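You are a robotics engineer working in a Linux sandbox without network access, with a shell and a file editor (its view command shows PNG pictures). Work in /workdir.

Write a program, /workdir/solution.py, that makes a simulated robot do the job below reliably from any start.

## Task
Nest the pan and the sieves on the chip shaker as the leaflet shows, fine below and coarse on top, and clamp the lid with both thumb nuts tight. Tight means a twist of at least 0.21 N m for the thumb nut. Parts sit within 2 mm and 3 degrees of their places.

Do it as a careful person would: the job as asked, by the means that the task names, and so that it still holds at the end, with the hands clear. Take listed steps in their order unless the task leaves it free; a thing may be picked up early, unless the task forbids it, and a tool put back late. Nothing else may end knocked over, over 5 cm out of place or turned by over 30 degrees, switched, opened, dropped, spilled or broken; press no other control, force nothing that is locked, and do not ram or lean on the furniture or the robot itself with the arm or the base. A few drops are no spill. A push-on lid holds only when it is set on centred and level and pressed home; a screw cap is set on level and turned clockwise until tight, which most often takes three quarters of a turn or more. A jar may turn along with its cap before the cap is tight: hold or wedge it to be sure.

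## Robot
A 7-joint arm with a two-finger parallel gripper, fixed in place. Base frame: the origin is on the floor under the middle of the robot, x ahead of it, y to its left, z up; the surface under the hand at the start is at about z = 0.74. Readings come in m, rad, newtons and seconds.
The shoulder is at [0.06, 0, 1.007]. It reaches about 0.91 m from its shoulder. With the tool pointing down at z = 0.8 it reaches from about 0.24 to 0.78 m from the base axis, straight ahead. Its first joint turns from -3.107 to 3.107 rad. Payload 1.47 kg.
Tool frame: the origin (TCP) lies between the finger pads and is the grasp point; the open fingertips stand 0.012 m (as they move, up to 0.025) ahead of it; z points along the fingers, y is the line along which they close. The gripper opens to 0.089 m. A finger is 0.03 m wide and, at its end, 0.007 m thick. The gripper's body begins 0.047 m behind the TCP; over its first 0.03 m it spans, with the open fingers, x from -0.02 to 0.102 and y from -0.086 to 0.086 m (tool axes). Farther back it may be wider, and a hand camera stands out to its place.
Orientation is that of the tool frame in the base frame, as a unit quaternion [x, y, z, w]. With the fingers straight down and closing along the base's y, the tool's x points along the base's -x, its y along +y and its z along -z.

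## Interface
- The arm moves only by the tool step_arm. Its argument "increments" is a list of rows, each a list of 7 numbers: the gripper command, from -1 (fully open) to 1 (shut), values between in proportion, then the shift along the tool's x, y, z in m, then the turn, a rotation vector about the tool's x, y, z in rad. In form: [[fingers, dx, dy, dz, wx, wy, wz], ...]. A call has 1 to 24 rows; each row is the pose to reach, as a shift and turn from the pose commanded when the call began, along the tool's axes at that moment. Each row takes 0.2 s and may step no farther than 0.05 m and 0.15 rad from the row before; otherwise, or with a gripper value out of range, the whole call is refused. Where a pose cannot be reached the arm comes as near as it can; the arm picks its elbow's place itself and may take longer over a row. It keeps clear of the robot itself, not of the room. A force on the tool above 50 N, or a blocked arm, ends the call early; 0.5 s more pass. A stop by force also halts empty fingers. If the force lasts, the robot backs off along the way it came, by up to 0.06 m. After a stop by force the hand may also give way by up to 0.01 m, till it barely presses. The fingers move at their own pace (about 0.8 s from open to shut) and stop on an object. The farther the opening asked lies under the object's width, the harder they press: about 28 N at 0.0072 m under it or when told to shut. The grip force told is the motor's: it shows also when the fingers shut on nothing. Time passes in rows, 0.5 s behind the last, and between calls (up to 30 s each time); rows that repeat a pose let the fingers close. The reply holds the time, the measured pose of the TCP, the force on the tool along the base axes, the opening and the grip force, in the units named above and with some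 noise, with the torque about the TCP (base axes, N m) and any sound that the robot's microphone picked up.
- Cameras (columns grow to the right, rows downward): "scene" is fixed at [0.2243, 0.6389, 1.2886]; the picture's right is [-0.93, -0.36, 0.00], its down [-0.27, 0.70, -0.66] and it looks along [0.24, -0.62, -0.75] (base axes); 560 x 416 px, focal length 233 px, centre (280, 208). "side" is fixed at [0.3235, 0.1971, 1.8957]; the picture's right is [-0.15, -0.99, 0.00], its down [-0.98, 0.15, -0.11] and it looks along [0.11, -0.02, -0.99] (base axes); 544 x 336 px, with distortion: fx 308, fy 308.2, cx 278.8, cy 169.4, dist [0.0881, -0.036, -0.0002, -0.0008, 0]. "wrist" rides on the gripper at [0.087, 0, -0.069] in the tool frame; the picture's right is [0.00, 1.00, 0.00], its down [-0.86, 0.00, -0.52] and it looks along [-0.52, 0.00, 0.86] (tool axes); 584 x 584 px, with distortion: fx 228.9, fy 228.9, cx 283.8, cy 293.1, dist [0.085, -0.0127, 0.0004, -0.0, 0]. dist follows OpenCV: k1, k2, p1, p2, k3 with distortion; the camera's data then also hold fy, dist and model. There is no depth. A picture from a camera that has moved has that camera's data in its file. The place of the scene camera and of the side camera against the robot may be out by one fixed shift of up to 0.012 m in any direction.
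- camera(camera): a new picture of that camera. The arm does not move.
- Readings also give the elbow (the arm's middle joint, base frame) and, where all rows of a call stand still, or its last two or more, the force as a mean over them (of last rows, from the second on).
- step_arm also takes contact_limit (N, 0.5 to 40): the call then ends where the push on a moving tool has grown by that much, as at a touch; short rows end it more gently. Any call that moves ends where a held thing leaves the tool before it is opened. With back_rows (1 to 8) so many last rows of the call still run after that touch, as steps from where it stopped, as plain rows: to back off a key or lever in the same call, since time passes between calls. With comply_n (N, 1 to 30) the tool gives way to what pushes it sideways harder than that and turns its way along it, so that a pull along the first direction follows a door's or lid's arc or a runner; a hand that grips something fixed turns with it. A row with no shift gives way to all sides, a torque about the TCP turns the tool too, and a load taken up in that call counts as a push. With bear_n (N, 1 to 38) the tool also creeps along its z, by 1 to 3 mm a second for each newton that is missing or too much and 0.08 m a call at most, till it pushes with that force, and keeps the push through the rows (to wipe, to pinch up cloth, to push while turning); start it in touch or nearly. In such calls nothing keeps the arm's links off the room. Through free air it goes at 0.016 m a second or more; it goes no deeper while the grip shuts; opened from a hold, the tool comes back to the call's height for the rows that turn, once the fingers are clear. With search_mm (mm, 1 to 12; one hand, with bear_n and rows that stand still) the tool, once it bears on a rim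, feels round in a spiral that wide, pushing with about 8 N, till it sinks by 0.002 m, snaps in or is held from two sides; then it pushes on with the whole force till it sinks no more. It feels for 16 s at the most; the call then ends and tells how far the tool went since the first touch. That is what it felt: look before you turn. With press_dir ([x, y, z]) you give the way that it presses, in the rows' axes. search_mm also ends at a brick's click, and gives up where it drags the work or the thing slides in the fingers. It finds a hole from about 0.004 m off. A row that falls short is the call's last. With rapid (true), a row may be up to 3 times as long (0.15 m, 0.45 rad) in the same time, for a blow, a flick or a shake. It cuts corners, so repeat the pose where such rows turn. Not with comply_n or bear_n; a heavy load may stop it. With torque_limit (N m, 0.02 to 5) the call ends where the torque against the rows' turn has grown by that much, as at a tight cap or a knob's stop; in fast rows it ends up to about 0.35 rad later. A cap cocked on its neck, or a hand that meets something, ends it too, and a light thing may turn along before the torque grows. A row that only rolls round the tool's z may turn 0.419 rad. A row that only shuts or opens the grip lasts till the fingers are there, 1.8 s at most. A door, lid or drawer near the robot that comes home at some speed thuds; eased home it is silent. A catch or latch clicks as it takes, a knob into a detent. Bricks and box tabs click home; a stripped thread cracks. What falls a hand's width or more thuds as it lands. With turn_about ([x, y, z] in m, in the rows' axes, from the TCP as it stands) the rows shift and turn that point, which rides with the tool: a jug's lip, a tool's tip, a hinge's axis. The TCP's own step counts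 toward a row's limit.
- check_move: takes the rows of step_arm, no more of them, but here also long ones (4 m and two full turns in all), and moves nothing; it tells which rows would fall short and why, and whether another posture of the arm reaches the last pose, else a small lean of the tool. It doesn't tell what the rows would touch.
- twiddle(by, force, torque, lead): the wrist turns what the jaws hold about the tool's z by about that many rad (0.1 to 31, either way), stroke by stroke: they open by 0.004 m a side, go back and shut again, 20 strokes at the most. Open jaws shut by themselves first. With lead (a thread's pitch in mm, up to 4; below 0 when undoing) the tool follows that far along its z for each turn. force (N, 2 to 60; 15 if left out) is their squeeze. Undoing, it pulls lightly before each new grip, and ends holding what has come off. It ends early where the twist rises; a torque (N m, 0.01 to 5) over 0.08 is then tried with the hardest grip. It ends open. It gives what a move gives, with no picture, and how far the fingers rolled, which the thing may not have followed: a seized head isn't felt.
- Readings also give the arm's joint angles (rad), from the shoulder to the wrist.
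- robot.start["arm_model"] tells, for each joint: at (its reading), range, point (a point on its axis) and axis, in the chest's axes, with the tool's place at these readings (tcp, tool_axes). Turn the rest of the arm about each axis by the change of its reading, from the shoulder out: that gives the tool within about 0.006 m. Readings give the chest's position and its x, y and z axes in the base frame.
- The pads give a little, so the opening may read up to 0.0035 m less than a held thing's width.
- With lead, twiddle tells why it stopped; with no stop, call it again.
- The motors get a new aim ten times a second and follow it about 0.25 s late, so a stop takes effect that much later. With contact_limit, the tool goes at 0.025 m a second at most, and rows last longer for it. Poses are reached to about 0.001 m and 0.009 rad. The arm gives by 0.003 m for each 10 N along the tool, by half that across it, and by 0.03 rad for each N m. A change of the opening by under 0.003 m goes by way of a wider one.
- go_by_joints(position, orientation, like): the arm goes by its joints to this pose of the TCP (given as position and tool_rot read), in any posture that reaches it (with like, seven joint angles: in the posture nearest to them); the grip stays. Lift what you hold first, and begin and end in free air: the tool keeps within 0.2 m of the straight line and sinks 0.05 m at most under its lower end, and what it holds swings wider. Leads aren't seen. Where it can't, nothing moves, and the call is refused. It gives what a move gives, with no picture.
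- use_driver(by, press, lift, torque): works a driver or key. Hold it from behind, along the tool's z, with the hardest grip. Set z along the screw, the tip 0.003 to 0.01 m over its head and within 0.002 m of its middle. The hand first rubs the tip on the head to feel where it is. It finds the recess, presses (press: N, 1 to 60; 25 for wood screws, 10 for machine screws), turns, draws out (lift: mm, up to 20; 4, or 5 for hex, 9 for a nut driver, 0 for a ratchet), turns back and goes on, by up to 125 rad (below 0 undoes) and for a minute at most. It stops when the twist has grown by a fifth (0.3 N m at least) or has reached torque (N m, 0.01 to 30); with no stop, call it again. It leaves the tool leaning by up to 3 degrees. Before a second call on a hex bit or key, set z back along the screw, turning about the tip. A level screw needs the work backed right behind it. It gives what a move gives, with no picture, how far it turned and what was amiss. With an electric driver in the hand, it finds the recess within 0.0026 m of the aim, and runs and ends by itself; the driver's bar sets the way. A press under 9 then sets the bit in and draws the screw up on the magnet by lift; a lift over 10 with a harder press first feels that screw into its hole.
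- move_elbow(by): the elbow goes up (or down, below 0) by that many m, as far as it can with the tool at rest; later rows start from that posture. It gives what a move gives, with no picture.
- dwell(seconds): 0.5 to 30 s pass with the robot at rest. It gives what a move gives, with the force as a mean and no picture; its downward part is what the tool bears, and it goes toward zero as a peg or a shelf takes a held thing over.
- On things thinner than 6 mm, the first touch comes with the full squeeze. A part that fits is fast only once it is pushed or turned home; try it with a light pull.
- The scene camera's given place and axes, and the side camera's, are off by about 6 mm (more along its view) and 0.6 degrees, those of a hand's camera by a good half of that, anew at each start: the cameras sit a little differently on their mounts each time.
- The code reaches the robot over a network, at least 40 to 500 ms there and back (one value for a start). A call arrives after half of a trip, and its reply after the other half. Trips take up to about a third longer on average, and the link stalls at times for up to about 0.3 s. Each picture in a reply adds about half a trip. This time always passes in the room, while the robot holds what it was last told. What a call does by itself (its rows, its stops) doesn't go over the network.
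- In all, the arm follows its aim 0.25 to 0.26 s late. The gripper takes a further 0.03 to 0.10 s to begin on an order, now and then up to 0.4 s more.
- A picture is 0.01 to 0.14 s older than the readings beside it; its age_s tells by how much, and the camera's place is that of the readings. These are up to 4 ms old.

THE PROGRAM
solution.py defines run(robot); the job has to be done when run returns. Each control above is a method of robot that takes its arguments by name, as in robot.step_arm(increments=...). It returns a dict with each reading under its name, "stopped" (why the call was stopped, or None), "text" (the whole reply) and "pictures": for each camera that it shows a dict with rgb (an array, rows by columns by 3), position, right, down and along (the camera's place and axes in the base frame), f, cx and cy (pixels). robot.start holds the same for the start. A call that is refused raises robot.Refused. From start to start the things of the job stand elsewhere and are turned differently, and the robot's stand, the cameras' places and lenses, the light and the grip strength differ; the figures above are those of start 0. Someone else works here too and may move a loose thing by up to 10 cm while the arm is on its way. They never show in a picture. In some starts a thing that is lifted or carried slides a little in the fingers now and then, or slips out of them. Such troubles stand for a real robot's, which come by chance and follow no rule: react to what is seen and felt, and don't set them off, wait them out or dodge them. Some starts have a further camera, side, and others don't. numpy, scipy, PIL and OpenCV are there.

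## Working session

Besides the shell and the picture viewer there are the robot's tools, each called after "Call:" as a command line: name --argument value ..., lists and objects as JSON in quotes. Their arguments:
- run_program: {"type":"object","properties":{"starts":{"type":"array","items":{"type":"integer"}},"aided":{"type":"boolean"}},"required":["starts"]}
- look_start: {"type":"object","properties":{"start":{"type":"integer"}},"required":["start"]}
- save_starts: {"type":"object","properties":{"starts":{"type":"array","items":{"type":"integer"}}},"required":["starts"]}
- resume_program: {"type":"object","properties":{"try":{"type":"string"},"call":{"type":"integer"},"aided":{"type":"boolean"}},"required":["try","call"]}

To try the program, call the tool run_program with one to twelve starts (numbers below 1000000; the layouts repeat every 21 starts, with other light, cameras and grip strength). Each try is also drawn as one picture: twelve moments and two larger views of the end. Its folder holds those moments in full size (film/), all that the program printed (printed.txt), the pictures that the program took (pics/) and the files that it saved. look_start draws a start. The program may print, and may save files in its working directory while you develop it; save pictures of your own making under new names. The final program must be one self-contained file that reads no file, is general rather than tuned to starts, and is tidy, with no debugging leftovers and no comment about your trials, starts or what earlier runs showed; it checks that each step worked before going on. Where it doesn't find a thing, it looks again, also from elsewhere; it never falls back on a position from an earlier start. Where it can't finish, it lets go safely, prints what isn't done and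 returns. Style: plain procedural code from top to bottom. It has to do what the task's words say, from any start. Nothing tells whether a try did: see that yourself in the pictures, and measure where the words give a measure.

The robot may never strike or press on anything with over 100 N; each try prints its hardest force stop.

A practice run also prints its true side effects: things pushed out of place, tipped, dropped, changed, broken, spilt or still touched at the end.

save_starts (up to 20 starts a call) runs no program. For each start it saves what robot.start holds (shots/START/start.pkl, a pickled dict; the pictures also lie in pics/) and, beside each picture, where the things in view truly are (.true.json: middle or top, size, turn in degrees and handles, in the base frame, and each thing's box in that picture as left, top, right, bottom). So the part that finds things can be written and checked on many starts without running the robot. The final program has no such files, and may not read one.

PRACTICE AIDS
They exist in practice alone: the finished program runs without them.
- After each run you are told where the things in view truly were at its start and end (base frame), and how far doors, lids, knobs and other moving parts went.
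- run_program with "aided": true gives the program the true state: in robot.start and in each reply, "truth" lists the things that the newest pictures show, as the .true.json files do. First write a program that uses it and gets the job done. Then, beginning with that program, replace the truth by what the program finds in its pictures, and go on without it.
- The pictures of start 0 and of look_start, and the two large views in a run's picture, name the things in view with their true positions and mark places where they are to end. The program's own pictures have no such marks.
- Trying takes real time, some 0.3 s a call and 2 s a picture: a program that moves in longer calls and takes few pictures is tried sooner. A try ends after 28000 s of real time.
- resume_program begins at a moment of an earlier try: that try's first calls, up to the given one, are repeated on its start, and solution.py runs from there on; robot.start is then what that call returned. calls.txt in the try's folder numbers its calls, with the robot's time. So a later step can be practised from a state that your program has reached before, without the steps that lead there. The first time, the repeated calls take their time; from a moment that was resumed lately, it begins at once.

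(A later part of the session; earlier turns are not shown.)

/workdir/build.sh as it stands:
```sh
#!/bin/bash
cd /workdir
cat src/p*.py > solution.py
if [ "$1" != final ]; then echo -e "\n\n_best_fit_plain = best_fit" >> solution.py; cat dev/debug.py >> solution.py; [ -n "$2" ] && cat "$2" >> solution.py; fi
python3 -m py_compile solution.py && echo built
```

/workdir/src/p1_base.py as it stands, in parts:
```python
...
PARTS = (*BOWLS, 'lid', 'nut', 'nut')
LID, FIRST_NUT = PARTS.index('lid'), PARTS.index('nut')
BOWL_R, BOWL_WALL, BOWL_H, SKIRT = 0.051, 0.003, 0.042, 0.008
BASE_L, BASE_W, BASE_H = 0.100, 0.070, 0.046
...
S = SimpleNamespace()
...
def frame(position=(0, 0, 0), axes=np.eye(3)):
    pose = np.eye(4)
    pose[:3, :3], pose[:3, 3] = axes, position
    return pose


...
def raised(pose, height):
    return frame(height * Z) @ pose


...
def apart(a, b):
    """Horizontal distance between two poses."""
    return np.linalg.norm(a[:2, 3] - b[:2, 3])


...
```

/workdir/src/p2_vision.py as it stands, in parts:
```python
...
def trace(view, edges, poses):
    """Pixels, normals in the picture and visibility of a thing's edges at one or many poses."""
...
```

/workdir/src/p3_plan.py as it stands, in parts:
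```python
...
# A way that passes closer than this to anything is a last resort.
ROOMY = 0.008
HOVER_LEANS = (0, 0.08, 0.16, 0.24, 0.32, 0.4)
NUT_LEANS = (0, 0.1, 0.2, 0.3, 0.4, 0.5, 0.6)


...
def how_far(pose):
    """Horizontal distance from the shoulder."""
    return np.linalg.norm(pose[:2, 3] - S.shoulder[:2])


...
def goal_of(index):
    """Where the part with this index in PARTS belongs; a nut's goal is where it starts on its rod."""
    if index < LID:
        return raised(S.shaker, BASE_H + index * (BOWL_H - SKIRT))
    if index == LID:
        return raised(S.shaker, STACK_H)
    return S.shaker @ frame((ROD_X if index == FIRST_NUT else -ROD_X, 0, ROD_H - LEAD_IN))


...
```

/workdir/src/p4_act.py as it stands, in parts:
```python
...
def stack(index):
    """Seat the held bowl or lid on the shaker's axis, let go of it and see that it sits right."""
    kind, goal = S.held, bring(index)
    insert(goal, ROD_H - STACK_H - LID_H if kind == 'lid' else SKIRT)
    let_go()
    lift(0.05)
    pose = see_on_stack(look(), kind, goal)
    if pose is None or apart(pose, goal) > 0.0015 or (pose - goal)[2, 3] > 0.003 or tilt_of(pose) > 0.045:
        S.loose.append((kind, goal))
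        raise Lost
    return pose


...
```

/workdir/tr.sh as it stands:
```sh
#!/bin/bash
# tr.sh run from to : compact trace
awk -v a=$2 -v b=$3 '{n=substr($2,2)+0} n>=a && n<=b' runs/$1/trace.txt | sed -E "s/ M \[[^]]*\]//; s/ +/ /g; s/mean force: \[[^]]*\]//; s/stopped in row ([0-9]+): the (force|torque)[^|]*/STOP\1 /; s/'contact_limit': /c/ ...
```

```bash
cd /workdir; ls runs | sed 's/_.*//' | uniq -c | tr '\n' ' '; python3 t37.py 'runs/02[0-9]_*' 'runs/033_*' 2>&1 | tail -7; cat > t51.py <<'E'
# is the hand's error fresh for each small move?
import re,glob,sys,numpy as np
A=[]
for f in glob.glob('runs/03[2-5]_*/trace.txt'):
    prev=None
    for l in open(f):
        m=re.search(r'#\d+ +(step|go_b) (\d+) (.*?)<(\S+) (\S+) (\S+) y(\S+) .*? e \[(.*?)\] F .* g (\S+) ?(.*)',l)
        if not m: continue
        p=np.array([float(m[i]) for i in (4,5,6)])*1000; e=np.array(eval(m[8])); stop='stopped' in m[10]; yaw=float(m[7])
        if prev is not None and not stop and not prev[2] and abs(yaw-prev[3])<1:
            A.append([np.linalg.norm((p-e)-(prev[0]-prev[1])),*prev[1],*e,'contact' in m[3]])
        prev=(p,e,stop,yaw)
A=np.array(A)
for lo,hi in ((0,0.3),(0.3,2),(2,4),(4,8),(8,15),(15,40),(40,400)):
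    for c in (0,1):
        B=A[(A[:,0]>=lo)&(A[:,0]<hi)&(A[:,7]==c)]
        if len(B)>10: print(lo,hi,'contact' if c else 'plain',len(B),'sd',B[:,4:7].std(0).round(2),'mean',B[:,4:7].mean(0).round(2),'corr',[round(np.corrcoef(B[:,1+i],B[:,4+i])[0,1],2) for i in range(3)])
E
python3 t51.py
```

```text
      1 004       1 005       1 006       1 007       1 008       1 009       1 010       6 011      12 012       1 013       8 014       1 015      10 016       1 017       1 018       1 019       6 020       1 021       2 022       8 023       6 024       6 025       6 026       2 027      12 028       6 029      12 030      12 032       8 033      12 034       1 035 033_start9 goal-true [ 0.37 -0.19] seen-goal [ 0.1 -0.1] [0.1 0.3] [-0.  -0.5] [-0.1 -0.5] [ 0.3 -0.3]
cols: goal-true | seen-goal | seen-truepart | truepart-trueshaker (radial, tangential)
0 mean [ 0.17 -0.03  0.14 -0.02 -0.17  0.03  0.48 -0.07] sd [0.35 0.35 0.4  0.4  0.37 0.39 0.62 0.58]
1 mean [ 0.17 -0.03  0.09  0.06 -0.01  0.04  0.28 -0.01] sd [0.35 0.35 0.47 0.49 0.54 0.43 0.62 0.62]
2 mean [ 0.19 -0.02  0.12  0.06 -0.13 -0.04  0.44  0.08] sd [0.35 0.35 0.37 0.41 0.4  0.35 0.54 0.61]
3 mean [ 0.19 -0.02  0.16 -0.07 -0.09 -0.12  0.43  0.03] sd [0.35 0.35 0.36 0.38 0.4  0.43 0.52 0.61]
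4 mean [ 0.19 -0.02 -0.21 -0.03 -0.29 -0.01  0.26 -0.04] sd [0.35 0.35 0.42 0.47 0.37 0.5  0.65 0.76]
0 0.3 plain 1668 sd [0.43 0.58 0.58] mean [-0.02 -0.01 -0.06] corr [np.float64(0.52), np.float64(0.53), np.float64(0.67)]
0.3 2 plain 446 sd [0.5  0.67 0.67] mean [-0.01 -0.02 -0.02] corr [np.float64(0.71), np.float64(0.76), np.float64(0.53)]
2 4 plain 142 sd [0.5  0.6  0.57] mean [-0.01  0.02  0.01] corr [np.float64(-0.03), np.float64(0.11), np.float64(-0.24)]
2 4 contact 43 sd [0.57 0.56 0.85] mean [ 0.05 -0.1   0.56] corr [np.float64(0.39), np.float64(0.47), np.float64(-0.47)]
4 8 plain 66 sd [0.52 0.54 0.63] mean [-0.    0.07  0.  ] corr [np.float64(0.11), np.float64(0.4), np.float64(0.27)]
8 15 plain 179 sd [0.64 0.66 0.69] mean [-0.04 -0.09  0.05] corr [np.float64(0.21), np.float64(0.26), np.float64(0.12)]
8 15 contact 49 sd [0.56 0.44 0.45] mean [ 0.17 -0.06  1.37] corr [np.float64(0.08), np.float64(0.25), np.float64(0.25)]
15 40 plain 332 sd [0.66 0.71 0.74] mean [-0.08 -0.08  0.05] corr [np.float64(0.03), np.float64(0.18), np.float64(-0.03)]
15 40 contact 419 sd [0.79 0.77 0.77] mean [-0.03 -0.08  0.05] corr [np.float64(0.05), np.float64(-0.0), np.float64(0.02)]
40 400 plain 1618 sd [ 2.35 11.2   3.22] mean [-0.08 -0.48  0.05] corr [np.float64(0.01), np.float64(0.06), np.float64(-0.09)]
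```

```bash
cd /workdir; python3 - <<'E'
def sub(f,a,b):
    s=open(f).read(); assert s.count(a)==1,(f,a,s.count(a)); open(f,'w').write(s.replace(a,b))
sub('src/p3_plan.py','''    """Where the part with this index in PARTS belongs; a nut's goal is where it starts on its rod."""
    if index < LID:
        return raised(S.shaker, BASE_H + index * (BOWL_H - SKIRT))
''','''    """Where the part with this index in PARTS is to be put; a nut's goal is where it starts on its rod."""
    if index < LID:
        inward = (S.shoulder - S.shaker[:3, 3]) * (1, 1, 0) / how_far(S.shaker)
        return frame(CREEP * inward) @ raised(S.shaker, BASE_H + index * (BOWL_H - SKIRT))
''')
sub('src/p3_plan.py','''ROOMY = 0.008
''','''ROOMY = 0.008
# A bowl settles this much farther from the robot than it is aimed.
CREEP = 0.0004
''')
E
./build.sh; rm -f runs/0[01]*/v*.pkl runs/02[0-7]*/v*.pkl; du -sh runs
```

```text
built
5.8G	runs
```

Call:
run_program --starts '[105,106,107,108,109,110,111,112,113,114]'

```text
start 105: the program ran to its end; ended at 741 s after 427 calls; force stops 0; side effects: none; picture: runs/036_start105/film.png
truly, at the start (base frame, m): chip shaker middle [0.674, 0.108, 0.844], turned 137.0 degrees; catch pan middle [0.679, -0.118, 0.761], turned -83.0 degrees; fine sieve middle [0.409, 0.519, 0.761], turned 47.0 degrees; medium sieve middle [0.64, -0.309, 0.761], turned -22.0 degrees; coarse sieve middle [0.728, 0.378, 0.761], turned -45.0 degrees; clamp lid middle [0.53, 0.349, 0.755], turned -14.0 degrees; thumb nut middle [0.493, 0.047, 0.748], turned -170.0 degrees; thumb nut middle [0.385, -0.18, 0.748], turned -145.0 degrees
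truly, at the end (base frame, m): chip shaker middle [0.674, 0.108, 0.844], turned 137.0 degrees; catch pan middle [0.674, 0.108, 0.807], turned -121.0 degrees; fine sieve middle [0.674, 0.108, 0.841], turned -25.0 degrees; medium sieve middle [0.674, 0.108, 0.875], turned 9.0 degrees; coarse sieve middle [0.674, 0.108, 0.909], turned 1.0 degrees; clamp lid middle [0.674, 0.108, 0.945], turned -42.0 degrees; thumb nut middle [0.727, 0.059, 0.944], turned -105.0 degrees; thumb nut middle [0.622, 0.157, 0.944], turned -43.0 degrees; leaflet middle [0.928, 0.174, 0.873], turned -90.0 degrees
Done: the stack is nested and both nuts are tight.
end t 741.0 views 64 cpu 37

start 106: the program ran to its end; ended at 684 s after 423 calls; force stops 0; side effects: none; picture: runs/036_start106/film.png
truly, at the start (base frame, m): chip shaker middle [0.483, 0.293, 0.844], turned 46.0 degrees; catch pan middle [0.737, 0.316, 0.761], turned -90.0 degrees; fine sieve middle [0.221, 0.618, 0.761], turned -2.0 degrees; medium sieve middle [0.828, 0.092, 0.761], turned -136.0 degrees; coarse sieve middle [0.518, 0.541, 0.761], turned -141.0 degrees; clamp lid middle [0.261, 0.422, 0.755], turned 33.0 degrees; thumb nut middle [0.671, 0.187, 0.748], turned 145.0 degrees; thumb nut middle [0.657, 0.387, 0.748], turned 67.0 degrees
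truly, at the end (base frame, m): chip shaker middle [0.483, 0.293, 0.844], turned 46.0 degrees; catch pan middle [0.483, 0.294, 0.807], turned -161.0 degrees; fine sieve middle [0.483, 0.293, 0.841], turned -46.0 degrees; medium sieve middle [0.483, 0.294, 0.875], turned 179.0 degrees; coarse sieve middle [0.484, 0.294, 0.909], turned -168.0 degrees; clamp lid middle [0.484, 0.294, 0.945], turned -134.0 degrees; thumb nut middle [0.433, 0.242, 0.944], turned -111.0 degrees; thumb nut middle [0.534, 0.345, 0.944], turned 98.0 degrees
Done: the stack is nested and both nuts are tight.
end t 684.3 views 66 cpu 38

start 107: the program ran to its end; ended at 633 s after 396 calls; force stops 0; side effects: none; picture: runs/036_start107/film.png
truly, at the start (base frame, m): chip shaker middle [0.47, -0.367, 0.844], turned 175.0 degrees; catch pan middle [0.649, -0.476, 0.761], turned 88.0 degrees; fine sieve middle [0.603, 0.085, 0.761], turned -95.0 degrees; medium sieve middle [0.503, -0.677, 0.761], turned -3.0 degrees; coarse sieve middle [0.763, -0.075, 0.761], turned -119.0 degrees; clamp lid middle [0.343, -0.129, 0.755], turned 69.0 degrees; thumb nut middle [0.616, -0.311, 0.748], turned -163.0 degrees; thumb nut middle [0.424, -0.537, 0.748], turned -74.0 degrees
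truly, at the end (base frame, m): chip shaker middle [0.47, -0.367, 0.844], turned 175.0 degrees; catch pan middle [0.47, -0.367, 0.807], turned 53.0 degrees; fine sieve middle [0.47, -0.366, 0.841], turned -131.0 degrees; medium sieve middle [0.47, -0.367, 0.875], turned -69.0 degrees; coarse sieve middle [0.47, -0.367, 0.909], turned -170.0 degrees; clamp lid middle [0.47, -0.368, 0.945], turned -5.0 degrees; thumb nut middle [0.541, -0.373, 0.944], turned -154.0 degrees; thumb nut middle [0.398, -0.361, 0.944], turned 13.0 degrees; leaflet middle [0.83, -0.416, 0.873], turned -94.0 degrees
Done: the stack is nested and both nuts are tight.
end t 633.1 views 62 cpu 34

start 108: the program ran to its end; ended at 858 s after 505 calls; force stops 0; side effects: none; picture: runs/036_start108/film.png
truly, at the start (base frame, m): chip shaker middle [0.678, -0.291, 0.844], turned 101.0 degrees; catch pan middle [0.397, -0.44, 0.761], turned 130.0 degrees; fine sieve middle [0.635, 0.22, 0.761], turned -12.0 degrees; medium sieve middle [0.643, -0.588, 0.761], turned -147.0 degrees; coarse sieve middle [0.63, -0.011, 0.761], turned 159.0 degrees; clamp lid middle [0.354, -0.014, 0.755], turned -160.0 degrees; thumb nut middle [0.407, -0.218, 0.748], turned 36.0 degrees; thumb nut middle [0.454, -0.136, 0.748], turned 168.0 degrees
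truly, at the end (base frame, m): chip shaker middle [0.678, -0.291, 0.844], turned 101.0 degrees; catch pan middle [0.678, -0.291, 0.807], turned 115.0 degrees; fine sieve middle [0.677, -0.29, 0.841], turned -89.0 degrees; medium sieve middle [0.678, -0.29, 0.875], turned -91.0 degrees; coarse sieve middle [0.678, -0.291, 0.909], turned -159.0 degrees; clamp lid middle [0.679, -0.29, 0.945], turned -78.0 degrees; thumb nut middle [0.693, -0.362, 0.944], turned 65.0 degrees; thumb nut middle [0.664, -0.221, 0.944], turned -110.0 degrees; leaflet middle [0.89, -0.311, 0.873], turned -92.0 degrees
Done: the stack is nested and both nuts are tight.
end t 858.0 views 76 cpu 53

start 109: the program ran to its end; ended at 727 s after 434 calls; force stops 0; side effects: none; picture: runs/036_start109/film.png
truly, at the start (base frame, m): chip shaker middle [0.243, -0.366, 0.844], turned 152.0 degrees; catch pan middle [0.615, -0.51, 0.761], turned -178.0 degrees; fine sieve middle [0.739, -0.158, 0.761], turned 132.0 degrees; medium sieve middle [0.265, -0.677, 0.761], turned 36.0 degrees; coarse sieve middle [0.509, -0.373, 0.761], turned -36.0 degrees; clamp lid middle [0.474, -0.15, 0.755], turned 65.0 degrees; thumb nut middle [0.401, -0.6, 0.748], turned -139.0 degrees; thumb nut middle [0.317, -0.559, 0.748], turned 129.0 degrees
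truly, at the end (base frame, m): chip shaker middle [0.244, -0.366, 0.844], turned 152.0 degrees; catch pan middle [0.244, -0.366, 0.807], turned -102.0 degrees; fine sieve middle [0.243, -0.366, 0.841], turned 89.0 degrees; medium sieve middle [0.243, -0.366, 0.875], turned 53.0 degrees; coarse sieve middle [0.243, -0.367, 0.909], turned -63.0 degrees; clamp lid middle [0.244, -0.366, 0.945], turned -28.0 degrees; thumb nut middle [0.18, -0.332, 0.944], turned -83.0 degrees; thumb nut middle [0.307, -0.4, 0.944], turned -146.0 degrees
Done: the stack is nested and both nuts are tight.
end t 726.4 views 70 cpu 37

start 110: the program ran to its end; ended at 692 s after 416 calls; force stops 0; side effects: none; picture: runs/036_start110/film.png
truly, at the start (base frame, m): chip shaker middle [0.509, -0.169, 0.844], turned -166.0 degrees; catch pan middle [0.746, -0.393, 0.761], turned 178.0 degrees; fine sieve middle [0.584, 0.0, 0.761], turned -2.0 degrees; medium sieve middle [0.69, -0.59, 0.761], turned -137.0 degrees; coarse sieve middle [0.751, -0.003, 0.761], turned -158.0 degrees; clamp lid middle [0.384, 0.049, 0.755], turned 93.0 degrees; thumb nut middle [0.37, -0.309, 0.748], turned -35.0 degrees; thumb nut middle [0.32, -0.405, 0.748], turned -169.0 degrees
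truly, at the end (base frame, m): chip shaker middle [0.509, -0.168, 0.844], turned -166.0 degrees; catch pan middle [0.509, -0.169, 0.807], turned -49.0 degrees; fine sieve middle [0.509, -0.168, 0.841], turned -2.0 degrees; medium sieve middle [0.509, -0.168, 0.875], turned 178.0 degrees; coarse sieve middle [0.509, -0.169, 0.909], turned -176.0 degrees; clamp lid middle [0.508, -0.169, 0.945], turned 14.0 degrees; thumb nut middle [0.579, -0.151, 0.944], turned 77.0 degrees; thumb nut middle [0.439, -0.186, 0.944], turned -56.0 degrees
Done: the stack is nested and both nuts are tight.
end t 692.3 views 66 cpu 43

start 111: the program ran to its end; ended at 847 s after 468 calls; force stops 0; side effects: none; picture: runs/036_start111/film.png
truly, at the start (base frame, m): chip shaker middle [0.623, -0.205, 0.844], turned -80.0 degrees; catch pan middle [0.311, -0.328, 0.761], turned -79.0 degrees; fine sieve middle [0.727, 0.136, 0.761], turned -13.0 degrees; medium sieve middle [0.689, -0.515, 0.761], turned -81.0 degrees; coarse sieve middle [0.732, -0.003, 0.761], turned -103.0 degrees; clamp lid middle [0.393, -0.03, 0.755], turned 148.0 degrees; thumb nut middle [0.424, -0.154, 0.748], turned 176.0 degrees; thumb nut middle [0.767, -0.307, 0.748], turned -64.0 degrees
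truly, at the end (base frame, m): chip shaker middle [0.623, -0.205, 0.844], turned -80.0 degrees; catch pan middle [0.623, -0.205, 0.807], turned -114.0 degrees; fine sieve middle [0.623, -0.206, 0.841], turned -45.0 degrees; medium sieve middle [0.623, -0.206, 0.875], turned -147.0 degrees; coarse sieve middle [0.623, -0.205, 0.909], turned -122.0 degrees; clamp lid middle [0.624, -0.205, 0.945], turned 100.0 degrees; thumb nut middle [0.636, -0.276, 0.944], turned -110.0 degrees; thumb nut middle [0.611, -0.134, 0.944], turned -11.0 degrees; leaflet middle [0.952, -0.014, 0.873], turned -90.0 degrees
Done: the stack is nested and both nuts are tight.
end t 846.2 views 78 cpu 53

start 112: the program ran to its end; ended at 726 s after 397 calls; force stops 0; side effects: none; picture: runs/036_start112/film.png
truly, at the start (base frame, m): chip shaker middle [0.412, -0.489, 0.844], turned -137.0 degrees; catch pan middle [0.292, -0.636, 0.761], turned -156.0 degrees; fine sieve middle [0.564, -0.559, 0.761], turned 59.0 degrees; medium sieve middle [0.099, -0.575, 0.761], turned -131.0 degrees; coarse sieve middle [0.665, -0.291, 0.761], turned -177.0 degrees; clamp lid middle [0.424, -0.203, 0.755], turned -41.0 degrees; thumb nut middle [0.332, -0.382, 0.748], turned 134.0 degrees; thumb nut middle [0.238, -0.369, 0.748], turned -134.0 degrees
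truly, at the end (base frame, m): chip shaker middle [0.412, -0.489, 0.844], turned -137.0 degrees; catch pan middle [0.412, -0.489, 0.807], turned -22.0 degrees; fine sieve middle [0.412, -0.489, 0.841], turned 87.0 degrees; medium sieve middle [0.412, -0.489, 0.875], turned -148.0 degrees; coarse sieve middle [0.412, -0.489, 0.909], turned 121.0 degrees; clamp lid middle [0.412, -0.49, 0.945], turned -137.0 degrees; thumb nut middle [0.464, -0.44, 0.944], turned -180.0 degrees; thumb nut middle [0.359, -0.538, 0.944], turned -58.0 degrees; leaflet middle [0.718, -0.694, 0.873], turned -139.0 degrees
Done: the stack is nested and both nuts are tight.
end t 725.9 views 62 cpu 33

start 113: the program ran to its end; ended at 747 s after 431 calls; force stops 0; side effects: none; picture: runs/036_start113/film.png
truly, at the start (base frame, m): chip shaker middle [0.383, -0.402, 0.844], turned 13.0 degrees; catch pan middle [0.641, -0.284, 0.761], turned 140.0 degrees; fine sieve middle [0.739, 0.166, 0.761], turned -25.0 degrees; medium sieve middle [0.727, -0.569, 0.761], turned -114.0 degrees; coarse sieve middle [0.683, -0.06, 0.761], turned -51.0 degrees; clamp lid middle [0.446, 0.041, 0.755], turned -100.0 degrees; thumb nut middle [0.463, -0.19, 0.748], turned 102.0 degrees; thumb nut middle [0.576, -0.146, 0.748], turned 10.0 degrees
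truly, at the end (base frame, m): chip shaker middle [0.383, -0.402, 0.844], turned 13.0 degrees; catch pan middle [0.383, -0.402, 0.807], turned -179.0 degrees; fine sieve middle [0.383, -0.402, 0.841], turned -58.0 degrees; medium sieve middle [0.383, -0.402, 0.875], turned -174.0 degrees; coarse sieve middle [0.384, -0.403, 0.909], turned -97.0 degrees; clamp lid middle [0.385, -0.403, 0.945], turned -167.0 degrees; thumb nut middle [0.454, -0.386, 0.944], turned 172.0 degrees; thumb nut middle [0.313, -0.418, 0.944], turned 32.0 degrees
Done: the stack is nested and both nuts are tight.
end t 746.6 views 67 cpu 36

start 114: the program ran to its end; ended at 732 s after 408 calls; force stops 0; side effects: none; picture: runs/036_start114/film.png
truly, at the start (base frame, m): chip shaker middle [0.559, 0.118, 0.844], turned -147.0 degrees; catch pan middle [0.729, -0.154, 0.761], turned -92.0 degrees; fine sieve middle [0.675, 0.348, 0.761], turned -130.0 degrees; medium sieve middle [0.628, -0.392, 0.761], turned 177.0 degrees; coarse sieve middle [0.781, 0.061, 0.761], turned -35.0 degrees; clamp lid middle [0.486, 0.31, 0.755], turned 0.0 degrees; thumb nut middle [0.579, -0.193, 0.748], turned 38.0 degrees; thumb nut middle [0.557, -0.092, 0.748], turned -33.0 degrees
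truly, at the end (base frame, m): chip shaker middle [0.559, 0.118, 0.844], turned -147.0 degrees; catch pan middle [0.559, 0.118, 0.807], turned -59.0 degrees; fine sieve middle [0.559, 0.118, 0.841], turned -158.0 degrees; medium sieve middle [0.559, 0.118, 0.875], turned -122.0 degrees; coarse sieve middle [0.56, 0.118, 0.909], turned -62.0 degrees; clamp lid middle [0.56, 0.117, 0.945], turned -147.0 degrees; thumb nut middle [0.499, 0.078, 0.944], turned 129.0 degrees; thumb nut middle [0.62, 0.157, 0.944], turned 77.0 degrees
Done: the stack is nested and both nuts are tight.
end t 731.3 views 62 cpu 31
```

```bash
cd /workdir; cat > scan.py <<'E'
import re,glob,sys,numpy as np
for run in sorted(sum((glob.glob(a) for a in sys.argv[1:]),[])):
    ev=[]; fmax=(0,0); ctx=''; kind=''; nc=0; prev=''
    for l in open(run+'/trace.txt'):
        c=l.split()[1]
        m=re.search(r'> (\w+) ?(.*)',l[:60])
        if m and re.search(r'#\d+ +> ',l):
            ctx=m[1]
            if ctx=='fit_part': kind=m[2].strip('[]')
            if ctx=='insert': nc=0
            if ctx in('survey','set_aside','bring_closer') and c!='#1' and c!='#0': ev.append(f'{c}:{ctx}')
        m=re.search(r' F \[(.*?)\]',l)
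        if m:
            f=np.linalg.norm(eval(m[1]))
            if f>fmax[0]: fmax=(round(f,1),c+ctx)
            if ctx=='insert' and 'contact_limit' in l: nc+=1
            if 'heard' in l: ev.append(c+':'+re.search(r'heard: (\w+)',l)[1])
            if 'search_mm' in l: ev.append(c+':search')
            if 'stopped' in l and 'limit' not in l: ev.append(c+':STOP')
        if re.search(r'#\d+ +! ',l) and not re.search(r'#\d+ +! ',prev): ev.append(f"{c}:{kind}{l.split('! ')[1].strip()[:50]}")
        if '> get_clear' in l and not re.search(r'#\d+ +! ',prev): ev.append(f'{c}:{kind}reseat')
        m=re.search(r'< (check_fit|best_fit) += \[.*, (\S+)\]',l)
        if m and float(m[2])<0.5: ev.append(f'{c}:{ctx} fit {m[2][:4]}')
        if 'shaker_stays' in l and 'False' in l: ev.append(c+':remeasure')
        if '< stack' in l and nc>4: ev.append(f'{c}:{kind} probes {nc}')
        prev=l
    print(run[5:],'Fmax',*fmax,'|',', '.join(ev))
E
python3 scan.py 'runs/035_*' 'runs/036_*'
```

```text
035_start96 Fmax 13.2 #167bring | #23:0grasp Lost(), #56:0 probes 5, #167:search, #242:thud, #242:6bring Lost(), #266:search, #266:STOP
036_start105 Fmax 5.3 #336stroke | #94:bring fit 0.45, #126:4 probes 5
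036_start106 Fmax 4.9 #175stroke | #22:grasp fit 0.08, #22:0grasp Lost(), #97:2 probes 7
036_start107 Fmax 5.1 #386stroke | 
036_start108 Fmax 7.9 #283stroke | #125:4grasp Lost(), #149:4stack Lost(), #175:4 probes 5, #194:search, #194:STOP, #323:search, #323:STOP
036_start109 Fmax 6.0 #259stroke | #102:remeasure, #142:5grasp Lost(), #246:search, #246:STOP
036_start110 Fmax 5.9 #328stroke | #94:thud, #94:3bring Lost(), #120:3 probes 5
036_start111 Fmax 4.8 #322stroke | #16:bring_closer, #29:set_aside, #30:thud, #30:set_aside Lost(), #31:bring_closer, #42:set_aside, #48:fetch Lost(), #49:bring_closer, #63:set_aside, #144:3grasp Lost()
036_start112 Fmax 4.6 #350stroke | #82:2 probes 5
036_start113 Fmax 4.6 #125grasp | #112:4grasp Lost(), #125:STOP, #125:4grasp Lost(), #155:4 probes 5, #173:search, #173:STOP
036_start114 Fmax 4.6 #327stroke | #66:1 probes 7, #90:2 probes 5, #149:search, #149:STOP
```

```bash
cd /workdir; F='choose_grip|^.*! (fetch|fit_part)|check_fit|> (fit_part|fetch|locate)|< locate'; ./tr.sh 036_start113 106 134 210 | grep -v -E "$F"; echo; ./tr.sh 036_start108 138 160 170 | grep -v -E "$F"
```

```text
 178.5 #106 step 2 <.4456 .0420 1.0294 y-9.6 t0.1 v> e [0.0, -0.1, -0.1] F [0.6, 0.0, 0.1] g .0478 
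 180.8 #107 step 8 <.4440 .0408 .8295 y-10.1 t0.2 v> e [-1.7, -0.5, -0.7] F [0.0, 0.1, -1.1] g .0478 
 180.8 #108 look 32 
 180.8 #108 < best_fit = [<.4456 .0415 .7395 y80.1 t0.0>, .8170]
 182.3 #109 step 2 <.4439 .0404 .8101 y-10.1 t0.2 v> e [-1.7, -1.1, -0.1] F [1.0, 0.0, -0.1] g .0478 
 184.6 #110 step 8 {c4} <.4480 .0420 .7757 y-9.5 t0.2 v> e [2.4, 0.5, 0.5] F [0.6, -0.5, -0.1] g .0478 
 186.1 #111 step 2 <.4476 .0422 .7758 y-9.8 t0.4 v> e [-0.3, 0.1, 0.1] F [-0.3, 1.2, 0.4] g .0258 
 187.9 #112 step 5 <.4479 .0427 .8315 y-9.8 t0.4 v> e [-0.0, 0.6, 0.8] F [-0.2, -0.4, 0.4] g 0.0 
 187.9 #112 ! grasp Lost()
 187.9 #112 > get_clear [lid]
 189.6 #113 step 2 <.4478 .0427 .8312 y-9.8 t0.4 v> e [-0.1, 0.6, 0.5] F [0.3, -0.3, 0.5] g .0476 
 191.9 #114 step 8 <.4485 .0423 1.0285 y-9.8 t0.4 v> e [0.6, 0.2, -1.0] F [-0.4, 0.0, -1.0] g .0476 
 191.9 #114 < plan [lid, <.4460 .0428 .7395 y0.0 t0.0>, <.3835 -.4023 .9295 y12.7 t0.0>] = way(<.4460 .0428 .7752 y90.0 t0.0 v> c0.030)
 194.9 #115 go_b 0 <.4463 .0428 1.0292 y90.0 t0.2 v> e [0.3, -0.0, -0.3] F [-0.3, -0.6, 0.1] g .0476 
 194.9 #116 look 33 
 194.9 #116 < note_parts = [[lid, <.4462 .0427 .7395 y80.7 t0.0>], [nut, <.5761 -.1466 .7395 y10.5 t0.0>], [nut, <.4628 -.1908 .7395 y-1.7 t0.0>]]
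 194.9 #116 < plan [lid, <.4462 .0427 .7395 y80.7 t0.0>, <.3835 -.4023 .9295 y12.7 t0.0>] = way(<.4462 .0427 .7752 y-9.3 t0.0 v> c0.030)
 194.9 #116 > grasp [lid, <.4462 .0427 .7395 y80.7 t0.0>, way(<.4462 .0427 .7752 y-9.3 t0.0 v> c0.030)]
 198.9 #117 go_b 0 <.4465 .0425 1.0292 y-9.4 t0.0 v> e [0.3, -0.2, -0.3] F [-0.2, 0.7, -0.3] g .0476 
 201.2 #118 step 8 <.4458 .0422 .8294 y-9.3 t0.0 v> e [-0.4, -0.5, -0.8] F [0.4, 0.5, -0.1] g .0476 
 201.2 #119 look 34 
 201.2 #119 < best_fit = [<.4459 .0430 .7395 y80.5 t0.0>, .8189]
 202.7 #120 step 2 <.4460 .0426 .8107 y-9.3 t0.0 v> e [0.1, -0.4, 0.5] F [-0.4, 0.3, 0.5] g .0476 
 205.2 #121 step 9 {c4} <.4455 .0428 .7757 y-9.3 t0.0 v> e [-0.4, -0.2, 0.5] F [0.2, 0.1, -0.3] g .0476 
 206.7 #122 step 2 <.4454 .0428 .7758 y-9.3 t0.0 v> e [-0.5, -0.2, 0.6] F [-0.4, -0.6, -0.4] g .0253 
 208.4 #123 step 5 <.4460 .0429 .8306 y-9.3 t0.0 v> e [0.1, -0.1, 0.4] F [0.0, 0.4, -1.9] g .0253 
 208.4 #124 look 35 
 208.4 #124 load [-.0001 -.0002 .0368] axis [-.0182 -0.001 -.9998] True
 210.9 #125 step 8 <.4478 .0413 .9891 y-9.3 t1.1 v> e [1.6, -1.4, -40.4] F [-0.8, -0.3, 4.5] g .0001 stopped in row 7: the held thing left the tool; th 
 210.9 #125 ! grasp Lost()
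 210.9 #125 > get_clear [lid]
 212.4 #126 step 2 <.4466 .0414 .9849 y-9.3 t0.4 v> e [-1.3, 0.1, -2.8] F [0.6, 0.1, -0.1] g .0475 
 213.7 #127 step 3 <.4460 .0416 1.0295 y-9.3 t0.5 v> e [-0.5, 0.2, 0.0] F [-0.2, -0.6, 0.0] g .0475 
 213.7 #127 < plan [lid, <.4484 .0416 .7395 y0.0 t0.0>, <.3835 -.4023 .9295 y12.7 t0.0>] = way(<.4484 .0416 .7752 y90.0 t0.0 v> c0.030)
 216.6 #128 go_b 0 <.4488 .0410 1.0296 y90.1 t0.3 v> e [0.4, -0.6, 0.1] F [-0.2, -0.5, 0.0] g .0475 
 216.6 #129 look 36 
 216.6 #129 < note_parts = [[lid, <.4472 .0424 .7395 y80.5 t0.0>], [nut, <.4634 -.1907 .7395 y4.5 t0.0>], [nut, <.5765 -.1467 .7395 y-5.0 t0.0>]]
 216.6 #129 < plan [lid, <.4472 .0424 .7395 y80.5 t0.0>, <.3835 -.4023 .9295 y12.7 t0.0>] = way(<.4472 .0424 .7752 y-9.5 t0.0 v> c0.030)
 216.6 #129 > grasp [lid, <.4472 .0424 .7395 y80.5 t0.0>, way(<.4472 .0424 .7752 y-9.5 t0.0 v> c0.030)]
 220.5 #130 go_b 0 <.4472 .0420 1.0295 y-9.8 t0.1 v> e [0.0, -0.4, 0.0] F [0.5, -0.1, 0.1] g .0475 
 222.8 #131 step 8 <.4455 .0413 .8310 y-9.8 t0.1 v> e [-1.7, -1.1, 0.8] F [0.1, -0.7, 0.1] g .0475 
 222.8 #132 look 37 
 222.8 #132 < best_fit = [<.4464 .0426 .7395 y80.4 t0.0>, .8140]
 224.4 #133 step 2 <.4468 .0427 .8099 y-9.8 t0.1 v> e [0.4, 0.1, -0.3] F [0.0, 0.0, 0.3] g .0475 
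 226.9 #134 step 9 {c4} <.4474 .0435 .7740 y-9.6 t0.1 v> e [1.0, 0.9, -1.2] F [0.0, 0.0, 0.2] g .0475 

 222.2 #138 step 8 <.4481 -.0129 1.0294 y-83.0 t5.8 v> e [1.3, 1.2, 0.1] F [-1.0, -0.1, -2.2] g .0256 
 222.2 #138 > stack [4]
 222.2 #138 > bring [4]
 225.3 #139 go_b 0 <.6789 -.2924 1.0295 y-3.8 t9.6 v> e [0.3, -0.7, 0.2] F [0.5, -0.2, -1.8] g .0256 
 225.3 #140 look 42 
 225.3 #140 load [-.0035 .0003 .0366] axis [ .0877 0.012 -.9961] True
 225.3 #140 < best_fit = [<.6782 -.2913 .7393 y-78.5 t0.0>, .7194]
 225.3 #140 < shaker_stays = True
 225.3 #140 < bring = <.6784 -.2913 .9293 y-78.5 t0.0>
 225.3 #140 > insert [<.6784 -.2913 .9293 y-78.5 t0.0>, .0140]
 226.9 #141 step 3 <.6788 -.2921 .9947 y-3.3 t4.9 v> e [0.1, -1.5, 2.6] F [-0.1, 0.7, -1.8] g .0256 
 226.9 #142 look 43 
 226.9 #142 load [-.0034 .0004 .0366] axis [ .0879 .0147 -0.996 ] True
 228.4 #143 step 2 <.6788 -.2895 .9814 y-3.0 t5.4 v> e [0.2, 0.9, -1.6] F [-0.2, -1.0, -1.7] g .0256 
 230.6 #144 step 14 {c3} <.6787 -.2897 .9721 y-3.0 t5.2 v> e [0.1, 0.7, 7.1] F [-0.5, -1.1, -2.1] g .0256 STOP8 
 231.7 #145 step 3 {c3} <.6786 -.2896 .9723 y-3.0 t5.4 v> e [-0.0, 0.8, 0.2] F [-1.0, -0.4, -1.3] g .0256 
 233.5 #146 step 6 {c3} <.6779 -.2900 .9663 y-2.9 t5.4 v> e [-0.7, 0.4, 1.5] F [0.2, 0.8, 0.8] g .0256 
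 234.9 #147 step 2 <.6777 -.2897 .9653 y-2.9 t5.0 v> e [-0.9, 0.7, 0.5] F [-0.1, 0.1, 0.2] g .0477 
 236.5 #148 step 5 <.6782 -.2892 1.0156 y-2.9 t5.0 v> e [-0.4, 1.2, 0.8] F [-0.8, -0.7, 0.6] g .0477 
 236.5 #149 look 44 
 236.5 #149 < see_on_stack = <.6774 -.2901 .9290 y-78.2 t1.2>
 236.5 #149 ! stack Lost()
 236.5 #149 > get_clear [lid]
 238.1 #150 step 2 <.6779 -.2891 1.0293 y-2.9 t5.0 v> e [-0.7, 1.3, 0.0] F [-0.6, 0.2, -0.1] g .0477 
 239.1 #151 step 2 <.6779 -.2888 1.0306 y-2.8 t9.7 v> e [-0.7, 1.6, 1.3] F [-0.6, -0.2, -0.6] g .0477 
 239.1 #151 < plan [lid, <.6784 -.2913 .9293 y-78.5 t0.0>, <.6784 -.2913 .9293 y-78.5 t0.0>] = way(<.6772 -.2909 .9675 y-18.5 t11.5 v> c0.027)
 241.5 #152 go_b 0 <.6774 -.2911 1.0290 y-18.6 t11.6 v> e [0.2, -0.2, -0.3] F [0.4, 1.2, 0.6] g .0477 
 241.5 #153 look 45 
 241.5 #153 < see_on_stack = <.6774 -.2901 .9277 y-78.0 t1.6>
 241.5 #153 < plan [lid, <.6774 -.2901 .9277 y-78.0 t1.6>, <.6784 -.2913 .9293 y-78.5 t0.0>] = way(<.6751 -.2904 .9659 y-3.1 t13.0 v> c0.024)
 241.5 #153 > grasp [lid, <.6774 -.2901 .9277 y-78.0 t1.6>, way(<.6751 -.2904 .9659 y-3.1 t13.0 v> c0.024)]
 244.0 #154 go_b 0 <.6752 -.2904 1.0293 y-3.1 t12.9 v> e [0.1, -0.0, 0.0] F [-0.7, 0.6, -0.2] g .0477 
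 245.0 #155 step 2 <.6742 -.2908 1.0211 y-3.2 t12.8 v> e [-0.9, -0.4, 0.2] F [-0.9, 0.6, -0.4] g .0477 
 245.0 #156 look 46 
 245.0 #156 < best_fit = [<.6770 -.2902 .9277 y-78.1 t1.6>, .7406]
 246.3 #157 step 2 <.6744 -.2889 1.0006 y-3.1 t12.8 v> e [-0.4, 1.5, -0.3] F [-0.7, 0.2, -0.7] g .0477 
 248.7 #158 step 9 {c4} <.6739 -.2907 .9667 y-3.2 t12.8 v> e [-0.9, -0.3, 0.8] F [0.7, 0.5, 0.4] g .0477 
 250.1 #159 step 2 <.6739 -.2907 .9668 y-3.2 t12.9 v> e [-0.9, -0.3, 0.9] F [0.7, -0.9, -0.2] g .0257 
 251.7 #160 step 5 <.6739 -.2926 1.0219 y-3.2 t12.8 v> e [-0.9, -2.2, 1.0] F [0.0, 0.1, -1.3] g .0257 
```

```bash
cd /workdir; python3 - <<'E'
def sub(f,a,b):
    s=open(f).read(); assert s.count(a)==1,(f,a,s.count(a)); open(f,'w').write(s.replace(a,b))
sub('src/p4_act.py','''    if pose is None or apart(pose, goal) > 0.0015 or''','''    allowed = 0.0018 if kind == 'lid' else 0.0015
    if pose is None or apart(pose, goal) > allowed or''')
E
./build.sh
```

```text
built
```

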